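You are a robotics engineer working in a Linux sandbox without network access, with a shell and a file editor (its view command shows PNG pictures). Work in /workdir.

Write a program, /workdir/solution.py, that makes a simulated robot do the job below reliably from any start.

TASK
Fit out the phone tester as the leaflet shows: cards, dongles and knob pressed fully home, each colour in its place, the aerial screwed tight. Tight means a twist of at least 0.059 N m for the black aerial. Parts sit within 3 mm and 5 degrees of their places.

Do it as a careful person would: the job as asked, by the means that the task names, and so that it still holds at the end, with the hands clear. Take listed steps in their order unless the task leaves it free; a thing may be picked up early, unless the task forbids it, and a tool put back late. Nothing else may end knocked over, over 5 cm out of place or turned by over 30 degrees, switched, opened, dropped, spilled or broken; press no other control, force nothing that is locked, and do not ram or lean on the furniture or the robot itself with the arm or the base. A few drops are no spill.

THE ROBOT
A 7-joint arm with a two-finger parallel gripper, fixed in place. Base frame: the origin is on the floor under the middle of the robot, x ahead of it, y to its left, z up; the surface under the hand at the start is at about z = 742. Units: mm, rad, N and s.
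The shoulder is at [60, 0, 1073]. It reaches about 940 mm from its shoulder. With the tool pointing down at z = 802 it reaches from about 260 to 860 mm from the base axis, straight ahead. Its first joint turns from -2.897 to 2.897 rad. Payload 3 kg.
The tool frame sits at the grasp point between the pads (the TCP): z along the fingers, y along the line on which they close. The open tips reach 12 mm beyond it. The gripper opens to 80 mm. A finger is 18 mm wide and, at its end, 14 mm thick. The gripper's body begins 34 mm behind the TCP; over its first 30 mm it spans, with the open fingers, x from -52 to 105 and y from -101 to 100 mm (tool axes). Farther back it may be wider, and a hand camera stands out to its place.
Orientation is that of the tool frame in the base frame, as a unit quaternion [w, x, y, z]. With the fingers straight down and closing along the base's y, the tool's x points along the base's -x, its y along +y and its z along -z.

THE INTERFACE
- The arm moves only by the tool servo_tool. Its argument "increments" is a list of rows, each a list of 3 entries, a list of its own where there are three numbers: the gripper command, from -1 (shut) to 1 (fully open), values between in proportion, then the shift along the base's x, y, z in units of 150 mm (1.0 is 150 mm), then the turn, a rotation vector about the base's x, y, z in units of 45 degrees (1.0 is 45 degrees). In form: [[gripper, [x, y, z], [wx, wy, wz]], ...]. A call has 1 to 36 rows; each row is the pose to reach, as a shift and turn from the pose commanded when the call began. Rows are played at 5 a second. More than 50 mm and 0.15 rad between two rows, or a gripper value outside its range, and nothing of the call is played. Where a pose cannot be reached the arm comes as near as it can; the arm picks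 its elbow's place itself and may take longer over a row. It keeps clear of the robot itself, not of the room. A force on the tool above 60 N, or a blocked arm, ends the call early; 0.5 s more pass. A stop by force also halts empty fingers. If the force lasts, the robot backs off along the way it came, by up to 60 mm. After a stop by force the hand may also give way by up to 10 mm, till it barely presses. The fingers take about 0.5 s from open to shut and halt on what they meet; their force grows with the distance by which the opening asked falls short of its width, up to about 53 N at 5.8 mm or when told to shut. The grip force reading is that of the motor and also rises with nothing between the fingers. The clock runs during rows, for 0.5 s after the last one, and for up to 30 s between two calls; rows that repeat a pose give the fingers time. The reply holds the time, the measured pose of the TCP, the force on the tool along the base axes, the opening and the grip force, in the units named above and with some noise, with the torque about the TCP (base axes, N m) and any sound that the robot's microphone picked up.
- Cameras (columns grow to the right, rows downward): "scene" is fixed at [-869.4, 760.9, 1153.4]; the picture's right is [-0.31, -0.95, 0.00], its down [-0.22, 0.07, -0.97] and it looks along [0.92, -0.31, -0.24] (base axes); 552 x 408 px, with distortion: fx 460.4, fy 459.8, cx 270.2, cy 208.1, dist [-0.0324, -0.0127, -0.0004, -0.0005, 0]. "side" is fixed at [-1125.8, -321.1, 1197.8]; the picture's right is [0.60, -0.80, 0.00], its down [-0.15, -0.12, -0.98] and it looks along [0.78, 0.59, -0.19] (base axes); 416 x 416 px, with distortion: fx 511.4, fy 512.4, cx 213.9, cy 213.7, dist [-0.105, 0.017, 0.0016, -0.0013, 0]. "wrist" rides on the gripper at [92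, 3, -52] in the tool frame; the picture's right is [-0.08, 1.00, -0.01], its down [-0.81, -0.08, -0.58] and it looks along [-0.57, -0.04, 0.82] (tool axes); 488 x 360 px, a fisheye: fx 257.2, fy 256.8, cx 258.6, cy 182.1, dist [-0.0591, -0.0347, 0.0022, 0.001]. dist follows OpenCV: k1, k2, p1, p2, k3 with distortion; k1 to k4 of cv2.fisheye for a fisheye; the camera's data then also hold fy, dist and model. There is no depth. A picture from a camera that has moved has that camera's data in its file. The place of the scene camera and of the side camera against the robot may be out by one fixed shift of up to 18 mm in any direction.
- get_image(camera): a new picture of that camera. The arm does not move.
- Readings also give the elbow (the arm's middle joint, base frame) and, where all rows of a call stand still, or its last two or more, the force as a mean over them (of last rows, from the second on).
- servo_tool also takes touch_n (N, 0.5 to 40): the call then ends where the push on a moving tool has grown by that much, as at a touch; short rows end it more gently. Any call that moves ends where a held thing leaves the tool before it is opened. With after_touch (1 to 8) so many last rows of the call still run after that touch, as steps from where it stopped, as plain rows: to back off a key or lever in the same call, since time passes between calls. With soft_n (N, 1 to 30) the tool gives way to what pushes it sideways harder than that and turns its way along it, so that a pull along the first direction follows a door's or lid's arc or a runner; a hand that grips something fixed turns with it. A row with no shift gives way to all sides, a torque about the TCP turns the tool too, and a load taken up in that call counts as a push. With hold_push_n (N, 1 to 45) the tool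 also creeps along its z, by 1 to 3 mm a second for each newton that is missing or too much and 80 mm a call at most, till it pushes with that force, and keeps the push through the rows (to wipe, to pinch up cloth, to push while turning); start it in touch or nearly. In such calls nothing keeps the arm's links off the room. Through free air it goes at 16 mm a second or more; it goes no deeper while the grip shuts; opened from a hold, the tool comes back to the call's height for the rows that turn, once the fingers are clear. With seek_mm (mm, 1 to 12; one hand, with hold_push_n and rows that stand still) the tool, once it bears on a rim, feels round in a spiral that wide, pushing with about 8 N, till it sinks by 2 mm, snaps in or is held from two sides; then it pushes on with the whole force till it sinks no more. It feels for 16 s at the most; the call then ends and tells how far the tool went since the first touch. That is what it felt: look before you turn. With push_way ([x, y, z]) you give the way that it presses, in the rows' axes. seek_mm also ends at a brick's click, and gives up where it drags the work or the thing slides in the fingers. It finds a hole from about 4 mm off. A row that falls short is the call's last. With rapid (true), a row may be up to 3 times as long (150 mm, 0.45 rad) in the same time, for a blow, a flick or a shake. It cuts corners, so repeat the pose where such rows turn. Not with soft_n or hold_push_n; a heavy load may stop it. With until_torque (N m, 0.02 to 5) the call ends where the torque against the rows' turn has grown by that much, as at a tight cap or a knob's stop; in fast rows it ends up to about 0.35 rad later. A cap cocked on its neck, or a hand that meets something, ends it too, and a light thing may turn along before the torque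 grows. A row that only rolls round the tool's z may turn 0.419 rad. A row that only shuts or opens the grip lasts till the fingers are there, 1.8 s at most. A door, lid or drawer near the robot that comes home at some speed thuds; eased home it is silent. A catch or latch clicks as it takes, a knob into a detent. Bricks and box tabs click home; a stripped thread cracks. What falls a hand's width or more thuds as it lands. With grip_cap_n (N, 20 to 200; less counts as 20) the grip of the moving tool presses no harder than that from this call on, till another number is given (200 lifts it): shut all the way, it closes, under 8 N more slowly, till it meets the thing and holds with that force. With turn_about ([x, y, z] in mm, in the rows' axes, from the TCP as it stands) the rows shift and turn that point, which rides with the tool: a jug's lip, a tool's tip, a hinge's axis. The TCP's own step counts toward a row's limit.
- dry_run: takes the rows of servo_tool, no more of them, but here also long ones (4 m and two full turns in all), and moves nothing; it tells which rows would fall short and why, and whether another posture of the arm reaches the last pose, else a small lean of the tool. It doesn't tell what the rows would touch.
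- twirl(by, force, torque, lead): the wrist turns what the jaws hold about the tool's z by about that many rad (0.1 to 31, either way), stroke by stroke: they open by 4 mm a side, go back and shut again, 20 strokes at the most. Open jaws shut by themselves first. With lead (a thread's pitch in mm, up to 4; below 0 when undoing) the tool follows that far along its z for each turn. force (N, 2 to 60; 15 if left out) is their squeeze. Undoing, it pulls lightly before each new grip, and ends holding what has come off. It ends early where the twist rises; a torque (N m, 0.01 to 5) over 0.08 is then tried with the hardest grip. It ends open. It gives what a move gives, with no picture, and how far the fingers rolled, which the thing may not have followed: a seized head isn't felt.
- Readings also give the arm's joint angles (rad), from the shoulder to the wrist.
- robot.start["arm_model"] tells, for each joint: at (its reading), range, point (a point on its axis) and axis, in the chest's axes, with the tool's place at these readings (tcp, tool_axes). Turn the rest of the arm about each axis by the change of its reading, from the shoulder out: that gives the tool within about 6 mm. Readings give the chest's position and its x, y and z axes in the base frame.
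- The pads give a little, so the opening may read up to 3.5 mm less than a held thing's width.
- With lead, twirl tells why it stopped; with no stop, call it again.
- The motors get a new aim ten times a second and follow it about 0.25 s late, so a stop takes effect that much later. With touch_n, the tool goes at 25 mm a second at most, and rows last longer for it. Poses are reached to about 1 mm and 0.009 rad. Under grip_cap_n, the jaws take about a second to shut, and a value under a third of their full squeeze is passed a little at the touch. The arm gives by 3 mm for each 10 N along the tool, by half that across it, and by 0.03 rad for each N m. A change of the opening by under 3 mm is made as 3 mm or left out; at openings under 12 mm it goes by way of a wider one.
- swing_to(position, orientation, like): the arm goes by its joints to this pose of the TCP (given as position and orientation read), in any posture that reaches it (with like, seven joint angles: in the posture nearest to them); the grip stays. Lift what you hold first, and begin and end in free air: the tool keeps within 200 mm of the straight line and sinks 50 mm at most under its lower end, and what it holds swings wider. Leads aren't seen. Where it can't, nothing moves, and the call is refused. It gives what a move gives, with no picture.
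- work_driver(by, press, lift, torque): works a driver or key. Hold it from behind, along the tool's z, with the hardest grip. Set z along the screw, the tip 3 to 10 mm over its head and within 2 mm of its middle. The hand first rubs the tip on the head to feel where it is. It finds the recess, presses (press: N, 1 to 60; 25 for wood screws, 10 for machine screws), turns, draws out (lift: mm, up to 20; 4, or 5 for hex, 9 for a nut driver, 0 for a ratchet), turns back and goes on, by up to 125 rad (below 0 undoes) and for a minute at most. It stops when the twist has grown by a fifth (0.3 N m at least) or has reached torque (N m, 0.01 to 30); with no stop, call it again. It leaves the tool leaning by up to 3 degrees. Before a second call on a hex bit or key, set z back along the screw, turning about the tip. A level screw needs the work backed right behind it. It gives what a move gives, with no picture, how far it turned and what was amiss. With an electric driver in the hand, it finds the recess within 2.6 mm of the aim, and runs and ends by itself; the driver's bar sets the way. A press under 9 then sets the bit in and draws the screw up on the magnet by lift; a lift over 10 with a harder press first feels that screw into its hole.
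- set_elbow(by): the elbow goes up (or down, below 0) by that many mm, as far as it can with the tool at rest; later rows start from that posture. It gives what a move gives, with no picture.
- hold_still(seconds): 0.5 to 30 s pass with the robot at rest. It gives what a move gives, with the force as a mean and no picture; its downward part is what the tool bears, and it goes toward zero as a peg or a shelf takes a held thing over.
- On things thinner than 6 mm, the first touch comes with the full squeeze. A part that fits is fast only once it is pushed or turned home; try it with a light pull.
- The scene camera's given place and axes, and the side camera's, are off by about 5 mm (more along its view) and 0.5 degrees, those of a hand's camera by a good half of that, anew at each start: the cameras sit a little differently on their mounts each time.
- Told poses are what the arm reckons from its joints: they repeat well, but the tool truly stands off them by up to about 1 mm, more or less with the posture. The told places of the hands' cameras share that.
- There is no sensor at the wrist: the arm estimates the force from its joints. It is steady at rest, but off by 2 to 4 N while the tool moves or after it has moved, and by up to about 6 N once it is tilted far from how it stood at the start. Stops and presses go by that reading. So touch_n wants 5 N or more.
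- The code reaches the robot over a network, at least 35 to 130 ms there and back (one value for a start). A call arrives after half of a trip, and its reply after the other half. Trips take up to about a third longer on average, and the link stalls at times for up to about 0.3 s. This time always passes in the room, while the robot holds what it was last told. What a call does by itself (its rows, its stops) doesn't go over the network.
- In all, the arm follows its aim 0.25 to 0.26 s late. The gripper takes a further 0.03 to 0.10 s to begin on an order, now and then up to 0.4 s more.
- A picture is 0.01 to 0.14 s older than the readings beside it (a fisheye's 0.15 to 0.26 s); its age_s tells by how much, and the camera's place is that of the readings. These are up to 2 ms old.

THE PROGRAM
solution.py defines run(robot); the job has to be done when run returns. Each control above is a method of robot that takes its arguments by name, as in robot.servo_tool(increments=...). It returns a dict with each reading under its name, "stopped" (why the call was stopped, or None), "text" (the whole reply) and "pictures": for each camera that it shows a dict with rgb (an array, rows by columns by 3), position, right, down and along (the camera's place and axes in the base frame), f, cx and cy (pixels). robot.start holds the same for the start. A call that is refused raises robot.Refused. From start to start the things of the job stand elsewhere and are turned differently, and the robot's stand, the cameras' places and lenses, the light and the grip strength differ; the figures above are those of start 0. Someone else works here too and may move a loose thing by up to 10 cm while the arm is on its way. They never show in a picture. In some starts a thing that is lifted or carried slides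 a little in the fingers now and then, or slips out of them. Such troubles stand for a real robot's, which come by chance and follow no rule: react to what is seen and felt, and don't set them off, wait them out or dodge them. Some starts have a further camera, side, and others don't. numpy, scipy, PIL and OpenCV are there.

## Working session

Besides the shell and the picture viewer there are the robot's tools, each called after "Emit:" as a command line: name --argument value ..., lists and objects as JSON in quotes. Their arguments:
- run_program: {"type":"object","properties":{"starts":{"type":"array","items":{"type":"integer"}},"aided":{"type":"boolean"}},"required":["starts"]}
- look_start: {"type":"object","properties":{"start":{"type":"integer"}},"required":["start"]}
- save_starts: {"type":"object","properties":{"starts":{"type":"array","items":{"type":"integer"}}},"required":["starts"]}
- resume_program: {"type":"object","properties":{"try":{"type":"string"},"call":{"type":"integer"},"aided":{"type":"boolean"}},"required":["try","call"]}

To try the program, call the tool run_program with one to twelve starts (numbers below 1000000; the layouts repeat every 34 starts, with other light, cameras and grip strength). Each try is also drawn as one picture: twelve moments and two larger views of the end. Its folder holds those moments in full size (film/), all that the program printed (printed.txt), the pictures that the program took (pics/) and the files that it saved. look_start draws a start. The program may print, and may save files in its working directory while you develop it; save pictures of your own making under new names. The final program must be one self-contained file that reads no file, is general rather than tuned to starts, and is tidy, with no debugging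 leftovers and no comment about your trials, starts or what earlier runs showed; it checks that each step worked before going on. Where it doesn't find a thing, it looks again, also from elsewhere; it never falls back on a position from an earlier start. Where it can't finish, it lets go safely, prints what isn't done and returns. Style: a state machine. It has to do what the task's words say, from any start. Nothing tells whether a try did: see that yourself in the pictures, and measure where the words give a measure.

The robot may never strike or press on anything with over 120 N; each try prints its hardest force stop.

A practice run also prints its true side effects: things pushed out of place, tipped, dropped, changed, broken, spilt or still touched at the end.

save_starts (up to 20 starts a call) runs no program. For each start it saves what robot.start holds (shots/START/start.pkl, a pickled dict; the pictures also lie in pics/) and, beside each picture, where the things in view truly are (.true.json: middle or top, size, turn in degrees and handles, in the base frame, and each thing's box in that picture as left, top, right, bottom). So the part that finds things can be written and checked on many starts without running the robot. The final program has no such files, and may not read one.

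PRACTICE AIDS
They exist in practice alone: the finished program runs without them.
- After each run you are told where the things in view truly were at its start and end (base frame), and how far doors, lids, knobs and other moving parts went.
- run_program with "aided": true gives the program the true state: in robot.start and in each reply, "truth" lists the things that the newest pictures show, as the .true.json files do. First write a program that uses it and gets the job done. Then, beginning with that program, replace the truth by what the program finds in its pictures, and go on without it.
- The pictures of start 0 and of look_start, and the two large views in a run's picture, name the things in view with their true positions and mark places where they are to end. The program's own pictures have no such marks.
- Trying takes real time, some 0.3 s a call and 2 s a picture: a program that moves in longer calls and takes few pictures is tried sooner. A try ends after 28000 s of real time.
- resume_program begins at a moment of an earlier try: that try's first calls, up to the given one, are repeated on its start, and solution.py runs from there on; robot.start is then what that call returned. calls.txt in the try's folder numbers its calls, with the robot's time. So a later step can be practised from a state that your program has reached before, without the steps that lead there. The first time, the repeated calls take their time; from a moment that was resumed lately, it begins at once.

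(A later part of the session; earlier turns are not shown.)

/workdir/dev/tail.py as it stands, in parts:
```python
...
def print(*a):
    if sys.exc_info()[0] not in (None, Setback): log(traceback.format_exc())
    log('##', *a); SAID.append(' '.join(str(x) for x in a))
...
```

Emit:
run_program --starts '[272,273,274,275,276,277,278,279,280,281,295,303]'

```text
start 272: the program ran to its end; ended at 696 s after 366 calls; force stops 0; side effects: none; picture: runs/054_start272/film.png
truly, at the start (base frame, mm): green test card middle [-6.0, 685.0, 771.0], turned 102.0 degrees; red test card middle [13.0, 593.0, 771.0], turned 102.0 degrees; black test card middle [-16.0, 731.0, 771.0], turned -78.0 degrees; blue test card middle [3.0, 640.0, 771.0], turned 102.0 degrees; yellow dongle middle [356.0, 762.0, 774.0], turned 102.0 degrees; orange dongle middle [346.0, 808.0, 774.0], turned -78.0 degrees; white dongle middle [366.0, 716.0, 774.0], turned 102.0 degrees; purple dongle middle [375.0, 670.0, 774.0], turned -78.0 degrees; black aerial middle [233.0, 593.0, 787.0], turned 4.0 degrees; silver knob middle [25.0, 498.0, 750.0], turned -90.0 degrees
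truly, at the end (base frame, mm): green test card middle [98.0, 736.0, 795.0], turned 12.0 degrees; red test card middle [135.0, 743.0, 794.0], turned 12.0 degrees; black test card middle [170.0, 751.0, 794.0], turned 12.0 degrees; blue test card middle [206.0, 758.0, 794.0], turned 12.0 degrees; yellow dongle middle [112.0, 671.0, 794.0], turned 12.0 degrees; orange dongle middle [148.0, 679.0, 794.0], turned 12.0 degrees; white dongle middle [184.0, 687.0, 794.0], turned 12.0 degrees; purple dongle middle [220.0, 694.0, 794.0], turned -168.0 degrees; black aerial middle [247.0, 773.0, 814.0], turned 113.0 degrees; silver knob middle [261.0, 707.0, 781.0], turned -29.0 degrees; tester leaflet middle [202.0, 1008.0, 885.0], turned 9.0 degrees; duster middle [527.0, 775.0, 763.0], its own corners [[557.0, 792.0, 742.0], [483.0, 850.0, 743.0], [537.0, 849.0, 763.0], [575.0, 681.0, 742.0]], 19% lying open
The tester is fitted out.

start 273: the program ran to its end; ended at 842 s after 447 calls; force stops 0; side effects: none; picture: runs/054_start273/film.png
truly, at the start (base frame, mm): green test card middle [296.0, 708.0, 763.0], turned -104.0 degrees; red test card middle [262.0, 568.0, 763.0], turned 76.0 degrees; black test card middle [284.0, 661.0, 763.0], turned 76.0 degrees; blue test card middle [273.0, 615.0, 763.0], turned 76.0 degrees; yellow dongle middle [655.0, 621.0, 766.0], turned -104.0 degrees; orange dongle middle [644.0, 575.0, 766.0], turned 76.0 degrees; white dongle middle [622.0, 481.0, 766.0], turned 76.0 degrees; purple dongle middle [633.0, 528.0, 766.0], turned -104.0 degrees; black aerial middle [462.0, 476.0, 779.0], turned 3.0 degrees; silver knob middle [594.0, 396.0, 742.0], turned -43.0 degrees
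truly, at the end (base frame, mm): green test card middle [398.0, 662.0, 788.0], turned -14.0 degrees; red test card middle [435.0, 653.0, 787.0], turned -14.0 degrees; black test card middle [472.0, 644.0, 787.0], turned -14.0 degrees; blue test card middle [508.0, 635.0, 787.0], turned -14.0 degrees; yellow dongle middle [382.0, 597.0, 787.0], turned 166.0 degrees; orange dongle middle [419.0, 588.0, 787.0], turned -14.0 degrees; white dongle middle [456.0, 579.0, 787.0], turned -14.0 degrees; purple dongle middle [493.0, 570.0, 787.0], turned 166.0 degrees; black aerial middle [552.0, 631.0, 808.0], turned 109.0 degrees; silver knob middle [536.0, 564.0, 773.0], turned 18.0 degrees; tester leaflet middle [648.0, 812.0, 867.0], turned -18.0 degrees; duster middle [804.0, 512.0, 754.0], its own corners [[839.0, 515.0, 734.0], [797.0, 600.0, 735.0], [845.0, 575.0, 754.0], [807.0, 407.0, 734.0]], 19% lying open
INSERT knob: it did not go in
The tester is fitted out.

start 274: the program ran to its end; ended at 788 s after 429 calls; force stops 0; side effects: none; picture: runs/054_start274/film.png
truly, at the start (base frame, mm): green test card middle [469.0, 408.0, 765.0], turned 52.0 degrees; red test card middle [524.0, 477.0, 765.0], turned 52.0 degrees; black test card middle [551.0, 512.0, 765.0], turned -128.0 degrees; blue test card middle [497.0, 443.0, 765.0], turned 52.0 degrees; yellow dongle middle [842.0, 282.0, 768.0], turned -128.0 degrees; orange dongle middle [814.0, 248.0, 768.0], turned 52.0 degrees; white dongle middle [760.0, 179.0, 768.0], turned 52.0 degrees; purple dongle middle [787.0, 213.0, 768.0], turned -128.0 degrees; black aerial middle [613.0, 236.0, 780.0], turned -35.0 degrees; silver knob middle [644.0, 480.0, 745.0], turned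 -33.0 degrees
truly, at the end (base frame, mm): green test card middle [633.0, 426.0, 787.0], turned -38.0 degrees; red test card middle [660.0, 404.0, 787.0], turned -38.0 degrees; black test card middle [687.0, 383.0, 787.0], turned -38.0 degrees; blue test card middle [714.0, 362.0, 787.0], turned -38.0 degrees; yellow dongle middle [595.0, 378.0, 787.0], turned 142.0 degrees; orange dongle middle [622.0, 357.0, 787.0], turned 141.0 degrees; white dongle middle [649.0, 335.0, 787.0], turned -38.0 degrees; purple dongle middle [676.0, 314.0, 787.0], turned 141.0 degrees; black aerial middle [749.0, 341.0, 806.0], turned 47.0 degrees; silver knob middle [710.0, 292.0, 774.0], turned 67.0 degrees; tester leaflet middle [908.0, 504.0, 865.0], turned -55.0 degrees; duster middle [935.0, 126.0, 759.0], its own corners [[967.0, 114.0, 739.0], [964.0, 208.0, 739.0], [998.0, 165.0, 759.0], [893.0, 29.0, 739.0]], 19% lying open
CARRY orange dongle: it slipped out of the fingers
The tester is fitted out.

start 275: the program ran to its end; ended at 704 s after 380 calls; force stops 0; side effects: none; picture: runs/054_start275/film.png
truly, at the start (base frame, mm): green test card middle [109.0, 578.0, 764.0], turned 92.0 degrees; red test card middle [110.0, 535.0, 764.0], turned -88.0 degrees; black test card middle [108.0, 621.0, 764.0], turned -88.0 degrees; blue test card middle [112.0, 491.0, 764.0], turned -88.0 degrees; yellow dongle middle [477.0, 632.0, 766.0], turned 92.0 degrees; purple dongle middle [480.0, 546.0, 766.0], turned 92.0 degrees; white dongle middle [481.0, 503.0, 766.0], turned 92.0 degrees; orange dongle middle [479.0, 589.0, 766.0], turned 92.0 degrees; black aerial middle [338.0, 443.0, 778.0], turned 2.0 degrees; silver knob middle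 [543.0, 479.0, 745.0], turned 60.0 degrees; duster middle [650.0, 574.0, 758.0], its own corners [[682.0, 586.0, 738.0], [619.0, 656.0, 738.0], [673.0, 645.0, 758.0], [680.0, 473.0, 738.0]], 19% lying open
truly, at the end (base frame, mm): green test card middle [227.0, 608.0, 785.0], turned 2.0 degrees; red test card middle [260.0, 609.0, 786.0], turned 2.0 degrees; black test card middle [294.0, 611.0, 786.0], turned 2.0 degrees; blue test card middle [328.0, 611.0, 786.0], turned 2.0 degrees; yellow dongle middle [229.0, 548.0, 785.0], turned 1.0 degrees; purple dongle middle [262.0, 549.0, 785.0], turned 2.0 degrees; white dongle middle [296.0, 550.0, 785.0], turned 2.0 degrees; orange dongle middle [330.0, 551.0, 785.0], turned 2.0 degrees; black aerial middle [367.0, 618.0, 804.0], turned -66.0 degrees; silver knob middle [369.0, 556.0, 773.0], turned 136.0 degrees; tester leaflet middle [262.0, 839.0, 861.0], turned 6.0 degrees; duster middle [650.0, 574.0, 758.0], its own corners [[682.0, 586.0, 738.0], [619.0, 656.0, 738.0], [673.0, 645.0, 758.0], [680.0, 473.0, 738.0]], 19% lying open
The tester is fitted out.

start 276: the program ran to its end; ended at 632 s after 354 calls; force stops 0; side effects: none; picture: runs/054_start276/film.png
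truly, at the start (base frame, mm): green test card middle [428.0, 642.0, 766.0], turned -144.0 degrees; red test card middle [319.0, 562.0, 766.0], turned 36.0 degrees; black test card middle [356.0, 589.0, 766.0], turned -144.0 degrees; blue test card middle [391.0, 615.0, 766.0], turned -144.0 degrees; yellow dongle middle [611.0, 318.0, 768.0], turned 36.0 degrees; orange dongle middle [575.0, 291.0, 768.0], turned 36.0 degrees; white dongle middle [539.0, 264.0, 768.0], turned 36.0 degrees; purple dongle middle [648.0, 344.0, 768.0], turned 36.0 degrees; black aerial middle [410.0, 350.0, 781.0], turned -54.0 degrees; silver knob middle [524.0, 569.0, 746.0], turned 47.0 degrees
truly, at the end (base frame, mm): green test card middle [482.0, 539.0, 789.0], turned -54.0 degrees; red test card middle [503.0, 510.0, 789.0], turned -54.0 degrees; black test card middle [524.0, 482.0, 789.0], turned -54.0 degrees; blue test card middle [545.0, 453.0, 789.0], turned -54.0 degrees; yellow dongle middle [431.0, 501.0, 788.0], turned -54.0 degrees; orange dongle middle [452.0, 473.0, 788.0], turned -53.0 degrees; white dongle middle [473.0, 444.0, 788.0], turned -54.0 degrees; purple dongle middle [494.0, 416.0, 788.0], turned -53.0 degrees; black aerial middle [574.0, 423.0, 808.0], turned 58.0 degrees; silver knob middle [522.0, 385.0, 775.0], turned 122.0 degrees; tester leaflet middle [723.0, 645.0, 871.0], turned -40.0 degrees; duster middle [695.0, 168.0, 759.0], its own corners [[723.0, 147.0, 739.0], [745.0, 240.0, 739.0], [767.0, 189.0, 759.0], [629.0, 86.0, 739.0]], 19% lying open
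The tester is fitted out.

start 277: the program ran to its end; ended at 730 s after 393 calls; force stops 0; side effects: none; picture: runs/054_start277/film.png
truly, at the start (base frame, mm): green test card middle [239.0, 549.0, 760.0], turned 78.0 degrees; red test card middle [219.0, 458.0, 760.0], turned 78.0 degrees; black test card middle [248.0, 595.0, 760.0], turned -102.0 degrees; blue test card middle [229.0, 504.0, 760.0], turned 78.0 degrees; yellow dongle middle [591.0, 427.0, 762.0], turned 78.0 degrees; orange dongle middle [601.0, 472.0, 762.0], turned 78.0 degrees; white dongle middle [581.0, 381.0, 762.0], turned 78.0 degrees; purple dongle middle [610.0, 518.0, 762.0], turned 78.0 degrees; black aerial middle [429.0, 362.0, 775.0], turned -12.0 degrees; silver knob middle [362.0, 350.0, 739.0], turned 92.0 degrees
truly, at the end (base frame, mm): green test card middle [355.0, 553.0, 783.0], turned -12.0 degrees; red test card middle [390.0, 545.0, 783.0], turned -12.0 degrees; black test card middle [427.0, 537.0, 783.0], turned -12.0 degrees; blue test card middle [462.0, 530.0, 783.0], turned -12.0 degrees; yellow dongle middle [341.0, 489.0, 783.0], turned -12.0 degrees; orange dongle middle [377.0, 482.0, 783.0], turned -12.0 degrees; white dongle middle [413.0, 474.0, 783.0], turned -12.0 degrees; purple dongle middle [448.0, 466.0, 783.0], turned -12.0 degrees; black aerial middle [505.0, 527.0, 803.0], turned 73.0 degrees; silver knob middle [491.0, 461.0, 770.0], turned -178.0 degrees; tester leaflet middle [515.0, 781.0, 863.0], turned -5.0 degrees; duster middle [762.0, 415.0, 752.0], its own corners [[797.0, 418.0, 731.0], [752.0, 502.0, 732.0], [802.0, 478.0, 752.0], [768.0, 310.0, 731.0]], 19% lying open
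The tester is fitted out.

start 278: the program ran to its end; ended at 726 s after 378 calls; force stops 0; side effects: none; picture: runs/054_start278/film.png
truly, at the start (base frame, mm): green test card middle [26.0, 646.0, 774.0], turned -87.0 degrees; red test card middle [28.0, 599.0, 774.0], turned 93.0 degrees; black test card middle [24.0, 692.0, 774.0], turned 93.0 degrees; blue test card middle [22.0, 740.0, 774.0], turned 93.0 degrees; yellow dongle middle [396.0, 663.0, 777.0], turned 93.0 degrees; orange dongle middle [394.0, 709.0, 777.0], turned 93.0 degrees; white dongle middle [398.0, 616.0, 777.0], turned 93.0 degrees; purple dongle middle [391.0, 756.0, 777.0], turned 93.0 degrees; black aerial middle [252.0, 569.0, 790.0], turned 4.0 degrees; silver knob middle [376.0, 568.0, 753.0], turned 106.0 degrees
truly, at the end (base frame, mm): green test card middle [135.0, 725.0, 798.0], turned 3.0 degrees; red test card middle [172.0, 727.0, 798.0], turned 3.0 degrees; black test card middle [209.0, 728.0, 798.0], turned 3.0 degrees; blue test card middle [245.0, 730.0, 798.0], turned 3.0 degrees; yellow dongle middle [138.0, 660.0, 797.0], turned 3.0 degrees; orange dongle middle [175.0, 662.0, 797.0], turned 3.0 degrees; white dongle middle [211.0, 663.0, 797.0], turned 3.0 degrees; purple dongle middle [249.0, 665.0, 798.0], turned -177.0 degrees; black aerial middle [288.0, 738.0, 818.0], turned -4.0 degrees; silver knob middle [291.0, 671.0, 784.0], turned -175.0 degrees; tester leaflet middle [230.0, 950.0, 870.0], turned 18.0 degrees; duster middle [565.0, 695.0, 766.0], its own corners [[597.0, 707.0, 746.0], [533.0, 776.0, 747.0], [587.0, 766.0, 766.0], [596.0, 594.0, 746.0]], 19% lying open
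CARRY knob: it slipped out of the fingers
The tester is fitted out.

start 279: the program ran to its end; ended at 685 s after 374 calls; force stops 0; side effects: none; picture: runs/054_start279/film.png
truly, at the start (base frame, mm): green test card middle [183.0, 633.0, 773.0], turned 94.0 degrees; red test card middle [180.0, 677.0, 773.0], turned -86.0 degrees; black test card middle [190.0, 544.0, 773.0], turned 94.0 degrees; blue test card middle [187.0, 589.0, 773.0], turned 94.0 degrees; yellow dongle middle [559.0, 571.0, 776.0], turned -86.0 degrees; orange dongle middle [552.0, 660.0, 776.0], turned 94.0 degrees; white dongle middle [556.0, 615.0, 776.0], turned -86.0 degrees; purple dongle middle [549.0, 705.0, 776.0], turned 94.0 degrees; black aerial middle [418.0, 507.0, 788.0], turned 4.0 degrees; silver knob middle [615.0, 688.0, 753.0], turned -29.0 degrees
truly, at the end (base frame, mm): green test card middle [297.0, 668.0, 796.0], turned 4.0 degrees; red test card middle [332.0, 671.0, 796.0], turned 4.0 degrees; black test card middle [367.0, 673.0, 796.0], turned 4.0 degrees; blue test card middle [402.0, 676.0, 796.0], turned 4.0 degrees; yellow dongle middle [302.0, 606.0, 796.0], turned 4.0 degrees; orange dongle middle [337.0, 609.0, 796.0], turned -176.0 degrees; white dongle middle [372.0, 611.0, 796.0], turned -176.0 degrees; purple dongle middle [407.0, 614.0, 796.0], turned -176.0 degrees; black aerial middle [442.0, 685.0, 815.0], turned -95.0 degrees; silver knob middle [447.0, 621.0, 783.0], turned 91.0 degrees; tester leaflet middle [357.0, 930.0, 888.0], turned -11.0 degrees; duster middle [724.0, 651.0, 767.0], its own corners [[756.0, 664.0, 746.0], [690.0, 732.0, 747.0], [744.0, 723.0, 767.0], [758.0, 552.0, 746.0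]], 19% lying open
The tester is fitted out.

start 280: the program ran to its end; ended at 731 s after 398 calls; force stops 0; side effects: none; picture: runs/054_start280/film.png
truly, at the start (base frame, mm): green test card middle [91.0, 588.0, 770.0], turned 101.0 degrees; red test card middle [100.0, 541.0, 770.0], turned 101.0 degrees; black test card middle [83.0, 634.0, 770.0], turned 101.0 degrees; blue test card middle [74.0, 680.0, 770.0], turned -79.0 degrees; yellow dongle middle [464.0, 609.0, 773.0], turned 101.0 degrees; orange dongle middle [446.0, 702.0, 773.0], turned 101.0 degrees; white dongle middle [455.0, 656.0, 773.0], turned 101.0 degrees; purple dongle middle [438.0, 749.0, 773.0], turned 101.0 degrees; black aerial middle [339.0, 532.0, 786.0], turned 4.0 degrees; silver knob middle [450.0, 519.0, 749.0], turned 156.0 degrees
truly, at the end (base frame, mm): green test card middle [188.0, 682.0, 793.0], turned 11.0 degrees; red test card middle [224.0, 689.0, 794.0], turned 11.0 degrees; black test card middle [260.0, 695.0, 794.0], turned 11.0 degrees; blue test card middle [297.0, 702.0, 794.0], turned 11.0 degrees; yellow dongle middle [200.0, 617.0, 793.0], turned 11.0 degrees; orange dongle middle [236.0, 624.0, 793.0], turned 10.0 degrees; white dongle middle [272.0, 631.0, 793.0], turned 11.0 degrees; purple dongle middle [309.0, 637.0, 793.0], turned -169.0 degrees; black aerial middle [338.0, 716.0, 813.0], turned 178.0 degrees; silver knob middle [350.0, 649.0, 780.0], turned -128.0 degrees; tester leaflet middle [228.0, 879.0, 879.0], turned 11.0 degrees; duster middle [618.0, 712.0, 762.0], its own corners [[648.0, 728.0, 741.0], [575.0, 788.0, 742.0], [630.0, 786.0, 762.0], [663.0, 617.0, 741.0]], 19% lying open
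The tester is fitted out.

start 281: the program ran to its end; ended at 603 s after 333 calls; force stops 0; side effects: none; picture: runs/054_start281/film.png
truly, at the start (base frame, mm): green test card middle [154.0, 642.0, 773.0], turned 92.0 degrees; red test card middle [158.0, 549.0, 773.0], turned 92.0 degrees; black test card middle [152.0, 688.0, 773.0], turned -88.0 degrees; blue test card middle [156.0, 597.0, 773.0], turned 92.0 degrees; yellow dongle middle [526.0, 611.0, 776.0], turned 92.0 degrees; purple dongle middle [522.0, 703.0, 776.0], turned 92.0 degrees; white dongle middle [524.0, 657.0, 776.0], turned 92.0 degrees; orange dongle middle [527.0, 564.0, 776.0], turned 92.0 degrees; black aerial middle [384.0, 508.0, 789.0], turned 2.0 degrees; silver knob middle [393.0, 761.0, 752.0], turned -153.0 degrees
truly, at the end (base frame, mm): green test card middle [267.0, 674.0, 796.0], turned 2.0 degrees; red test card middle [303.0, 676.0, 796.0], turned 2.0 degrees; black test card middle [339.0, 677.0, 796.0], turned 2.0 degrees; blue test card middle [375.0, 678.0, 796.0], turned 2.0 degrees; yellow dongle middle [269.0, 610.0, 796.0], turned 2.0 degrees; purple dongle middle [305.0, 611.0, 796.0], turned -178.0 degrees; white dongle middle [341.0, 612.0, 796.0], turned 2.0 degrees; orange dongle middle [377.0, 614.0, 796.0], turned 2.0 degrees; black aerial middle [417.0, 686.0, 816.0], turned -175.0 degrees; silver knob middle [420.0, 619.0, 783.0], turned -94.0 degrees; tester leaflet middle [381.0, 938.0, 869.0], turned -3.0 degrees; duster middle [695.0, 641.0, 765.0], its own corners [[727.0, 653.0, 745.0], [664.0, 723.0, 746.0], [717.0, 713.0, 765.0], [726.0, 541.0, 745.0]], 19% lying open
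The tester is fitted out.

start 295: the program ran to its end; ended at 735 s after 413 calls; force stops 0; side effects: none; picture: runs/054_start295/film.png
truly, at the start (base frame, mm): green test card middle [497.0, 554.0, 763.0], turned 59.0 degrees; red test card middle [450.0, 474.0, 763.0], turned 59.0 degrees; black test card middle [521.0, 594.0, 763.0], turned -121.0 degrees; blue test card middle [474.0, 515.0, 763.0], turned 59.0 degrees; yellow dongle middle [792.0, 326.0, 766.0], turned 59.0 degrees; orange dongle middle [816.0, 366.0, 766.0], turned 59.0 degrees; white dongle middle [839.0, 406.0, 766.0], turned -121.0 degrees; purple dongle middle [768.0, 286.0, 766.0], turned -121.0 degrees; black aerial middle [618.0, 317.0, 779.0], turned -31.0 degrees; silver knob middle [686.0, 346.0, 742.0], turned -81.0 degrees
truly, at the end (base frame, mm): green test card middle [609.0, 520.0, 786.0], turned -31.0 degrees; red test card middle [640.0, 502.0, 786.0], turned -31.0 degrees; black test card middle [671.0, 483.0, 786.0], turned -31.0 degrees; blue test card middle [703.0, 465.0, 787.0], turned -31.0 degrees; yellow dongle middle [576.0, 465.0, 786.0], turned -31.0 degrees; orange dongle middle [607.0, 446.0, 786.0], turned 149.0 degrees; white dongle middle [638.0, 427.0, 786.0], turned -31.0 degrees; purple dongle middle [670.0, 409.0, 786.0], turned 149.0 degrees; black aerial middle [742.0, 448.0, 806.0], turned 69.0 degrees; silver knob middle [708.0, 391.0, 773.0], turned 8.0 degrees; tester leaflet middle [861.0, 640.0, 864.0], turned -11.0 degrees; duster middle [951.0, 260.0, 755.0], its own corners [[985.0, 253.0, 735.0], [969.0, 346.0, 736.0], [1009.0, 308.0, 755.0], [923.0, 159.0, 735.0]], 19% lying open
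The tester is fitted out.

start 303: the program ran to its end; ended at 822 s after 426 calls; force stops 0; side effects: none; picture: runs/054_start303/film.png
truly, at the start (base frame, mm): green test card middle [573.0, 453.0, 767.0], turned 52.0 degrees; red test card middle [515.0, 380.0, 767.0], turned 52.0 degrees; black test card middle [602.0, 489.0, 767.0], turned -128.0 degrees; blue test card middle [545.0, 417.0, 767.0], turned 52.0 degrees; yellow dongle middle [892.0, 259.0, 770.0], turned -128.0 degrees; purple dongle middle [834.0, 186.0, 770.0], turned -128.0 degrees; white dongle middle [805.0, 149.0, 770.0], turned 52.0 degrees; orange dongle middle [863.0, 223.0, 770.0], turned 52.0 degrees; black aerial middle [660.0, 201.0, 783.0], turned -38.0 degrees; silver knob middle [438.0, 392.0, 746.0], turned 26.0 degrees
truly, at the end (base frame, mm): green test card middle [679.0, 404.0, 790.0], turned -38.0 degrees; red test card middle [707.0, 381.0, 790.0], turned -38.0 degrees; black test card middle [736.0, 359.0, 790.0], turned -38.0 degrees; blue test card middle [765.0, 336.0, 790.0], turned -38.0 degrees; yellow dongle middle [639.0, 352.0, 790.0], turned -38.0 degrees; purple dongle middle [667.0, 330.0, 790.0], turned 141.0 degrees; white dongle middle [695.0, 308.0, 790.0], turned -39.0 degrees; orange dongle middle [724.0, 285.0, 790.0], turned 142.0 degrees; black aerial middle [802.0, 314.0, 810.0], turned 142.0 degrees; silver knob middle [760.0, 261.0, 777.0], turned 42.0 degrees; tester leaflet middle [952.0, 501.0, 879.0], turned -43.0 degrees; duster middle [982.0, 99.0, 759.0], its own corners [[1015.0, 87.0, 739.0], [1012.0, 182.0, 739.0], [1046.0, 139.0, 759.0], [940.0, 3.0, 739.0]], 19% lying open
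The tester is fitted out.
```

```bash
cd /workdir; cat dev/audit.py; cd dev; timeout 560 python3 audit.py '054*'
```

```text
"""Offline audit of tail-free tries from their saved pictures: leaflet, end view, end tilts."""
from util import *
import json
from PIL import Image
CAM=None
def load(d):
    m=Mount(); out=[]
    fs=sorted(glob.glob(d+'/pics/*_wrist.json'),key=lambda f:int(os.path.basename(f).split('_')[0]))
    def pic(f): return {**json.load(open(f)),'rgb':np.array(Image.open(f[:-5]+'.png').convert('RGB'))}
    c0=told_camera(pic(fs[0])); A=np.diag([-1.,1,-1]); cam=Pose(np.array([92.,3,-52]),A.T@c0.axes)
    return [View(p,told_camera(p).holder(cam),80,m) for p in map(pic,fs[1:])],m
leafs,ends=[],[]
for d in sorted(glob.glob('/workdir/runs/'+sys.argv[1])):
    Vs,m=load(d); k=next(i for i,V in enumerate(Vs) if spot_tester(V)); T=spot_tester(Vs[k]); use=Vs[k+1:k+8]
    for spread,wide in ((doubt(8,8,6,yaw=1.5,size=.02),True),(doubt(1,1,1),False)):
        fits=[fit([V],T,tester_outline,spread,wide=wide) for V in use]
        T=calibrate([f.traces[0] for f in fits if f.support>.7],T,m)
    L=find_leaflet(use[0],T).pose
    ch=Chart(sheet_of(L).child((0,165,0)),226,162,1.1); leafs.append(label(np.ascontiguousarray(use[0].colours(ch.points)[::-1].astype(np.uint8)),d[-3:]))
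    ends.append(label(draw(Vs[-2],[],T.world((0,0,50)),102,2),d[-3:]))
    res=[]
    homes=[(K,T.child((x,row,K.home),QUARTER)) for K,row in ((CARD,CARD_ROW),(DONGLE,DONGLE_ROW)) for x in COLUMNS]+[(AERIAL,T.child((*STUD,AERIAL.home)))]
    for K,H in homes:
        sc=[Body(T,TESTER_CASE),Body(T,TESTER_FITTINGS)]+[Body(h,k_.solids) for k_,h in homes if h is not H]
        f=fit(Vs[-3:],H,K.outline,doubt(.7,.7,1.5,3,3,2*(K is not AERIAL)),sc,wide=True)
        res.append((f.pose.tilt/DEG,length(f.pose.world(K.top/2*UP)-H.world(K.top/2*UP)),f.support))
    r=np.array(res); print(d[-3:],'tilt',r[:,0].round(0).astype(int),'max off %.1f'%r[:,1].max(),'min support %.2f'%r[:,2].min(),flush=True)
sheet('/workdir/v/audit_leaf.png',leafs,4); sheet('/workdir/v/audit_end.png',ends,4)
272 tilt [0 3 1 0 0 1 0 1 0] max off 0.9 min support 0.76
273 tilt [0 1 1 1 2 1 1 1 0] max off 1.3 min support 0.80
274 tilt [1 1 1 0 1 1 0 1 0] max off 3.6 min support 0.74
275 tilt [1 1 1 1 0 1 1 0 0] max off 1.2 min support 0.68
276 tilt [0 2 1 1 1 1 1 1 0] max off 0.8 min support 0.74
277 tilt [1 1 1 1 1 1 1 1 0] max off 0.9 min support 0.76
278 tilt [1 1 0 1 1 1 0 2 0] max off 1.0 min support 0.77
279 tilt [0 2 1 1 0 1 1 1 0] max off 1.4 min support 0.71
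280 tilt [0 1 1 1 1 0 1 1 0] max off 1.0 min support 0.73
281 tilt [0 1 2 0 1 2 1 0 0] max off 2.5 min support 0.79
295 tilt [1 1 1 1 0 1 1 2 0] max off 1.2 min support 0.76
303 tilt [0 1 1 0 3 1 1 1 0] max off 1.5 min support 0.69
```

View /workdir/v/audit_leaf.png

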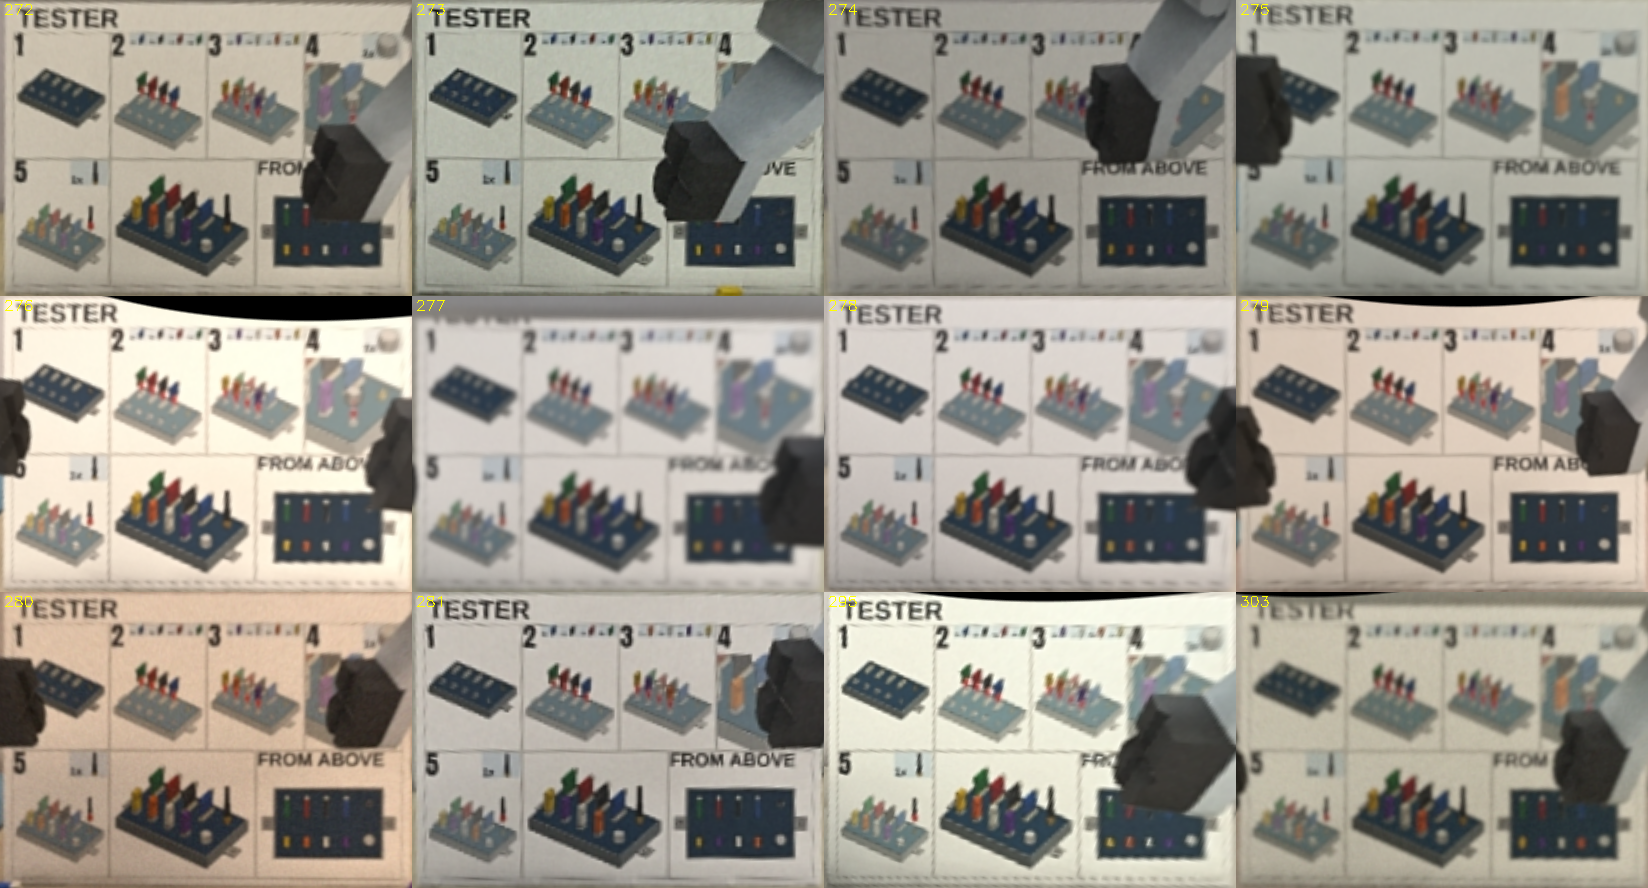

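View /workdir/v/audit_end.png

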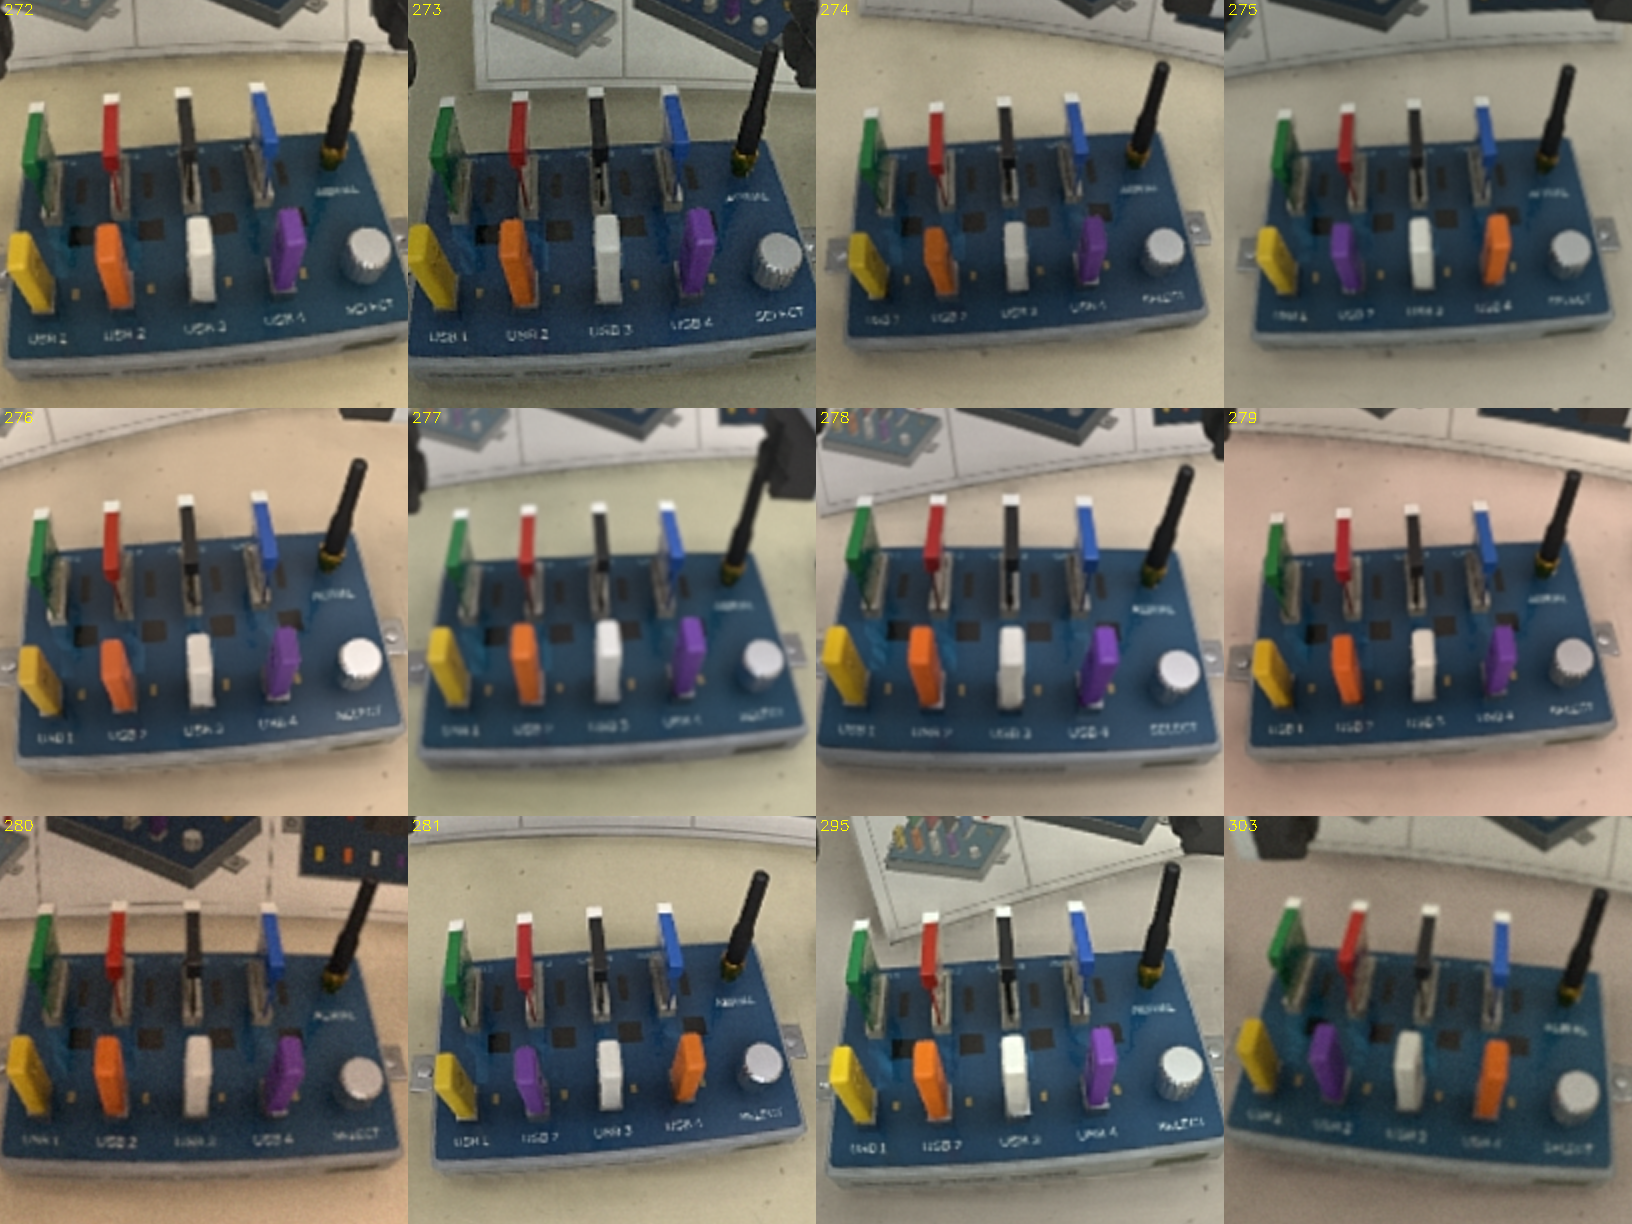

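```bash
cd /workdir && ls runs/054_start274; cat > dev/grid.py <<'E'
import numpy as np,sys
N=np.array([complex(x,30) for x in (-76,-40,-4,32)]+[complex(x,-34) for x in (-76,-40,-4,32)]+[74+36j,74-30j])
for l in sys.stdin:
    v=l.split(); P=np.array(v[1:],float).reshape(10,2)@[1,1j]; A=np.c_[N,N*0+1]; c=np.linalg.lstsq(A,P,rcond=None)[0]
    print(v[0],'scale %.3f'%abs(c[0]),'off',np.abs(A@c-P).round(1))
E
python3 dev/grid.py <<'E'
274 633 426 660 404 687 383 714 362 595 378 622 357 649 335 676 314 749 341 710 292
281 267 674 303 676 339 677 375 678 269 610 305 611 341 612 377 614 417 686 420 619
E
```

```text
calls.txt
film
film.png
pics
printed.txt
solution.py
274 scale 0.956 off [0.2 0.5 0.1 0.3 0.1 0.4 0.2 0.2 0.3 0.2]
281 scale 1.006 off [0.5 0.5 0.2 0.2 0.1 0.2 0.6 0.5 0.4 0.5]
```

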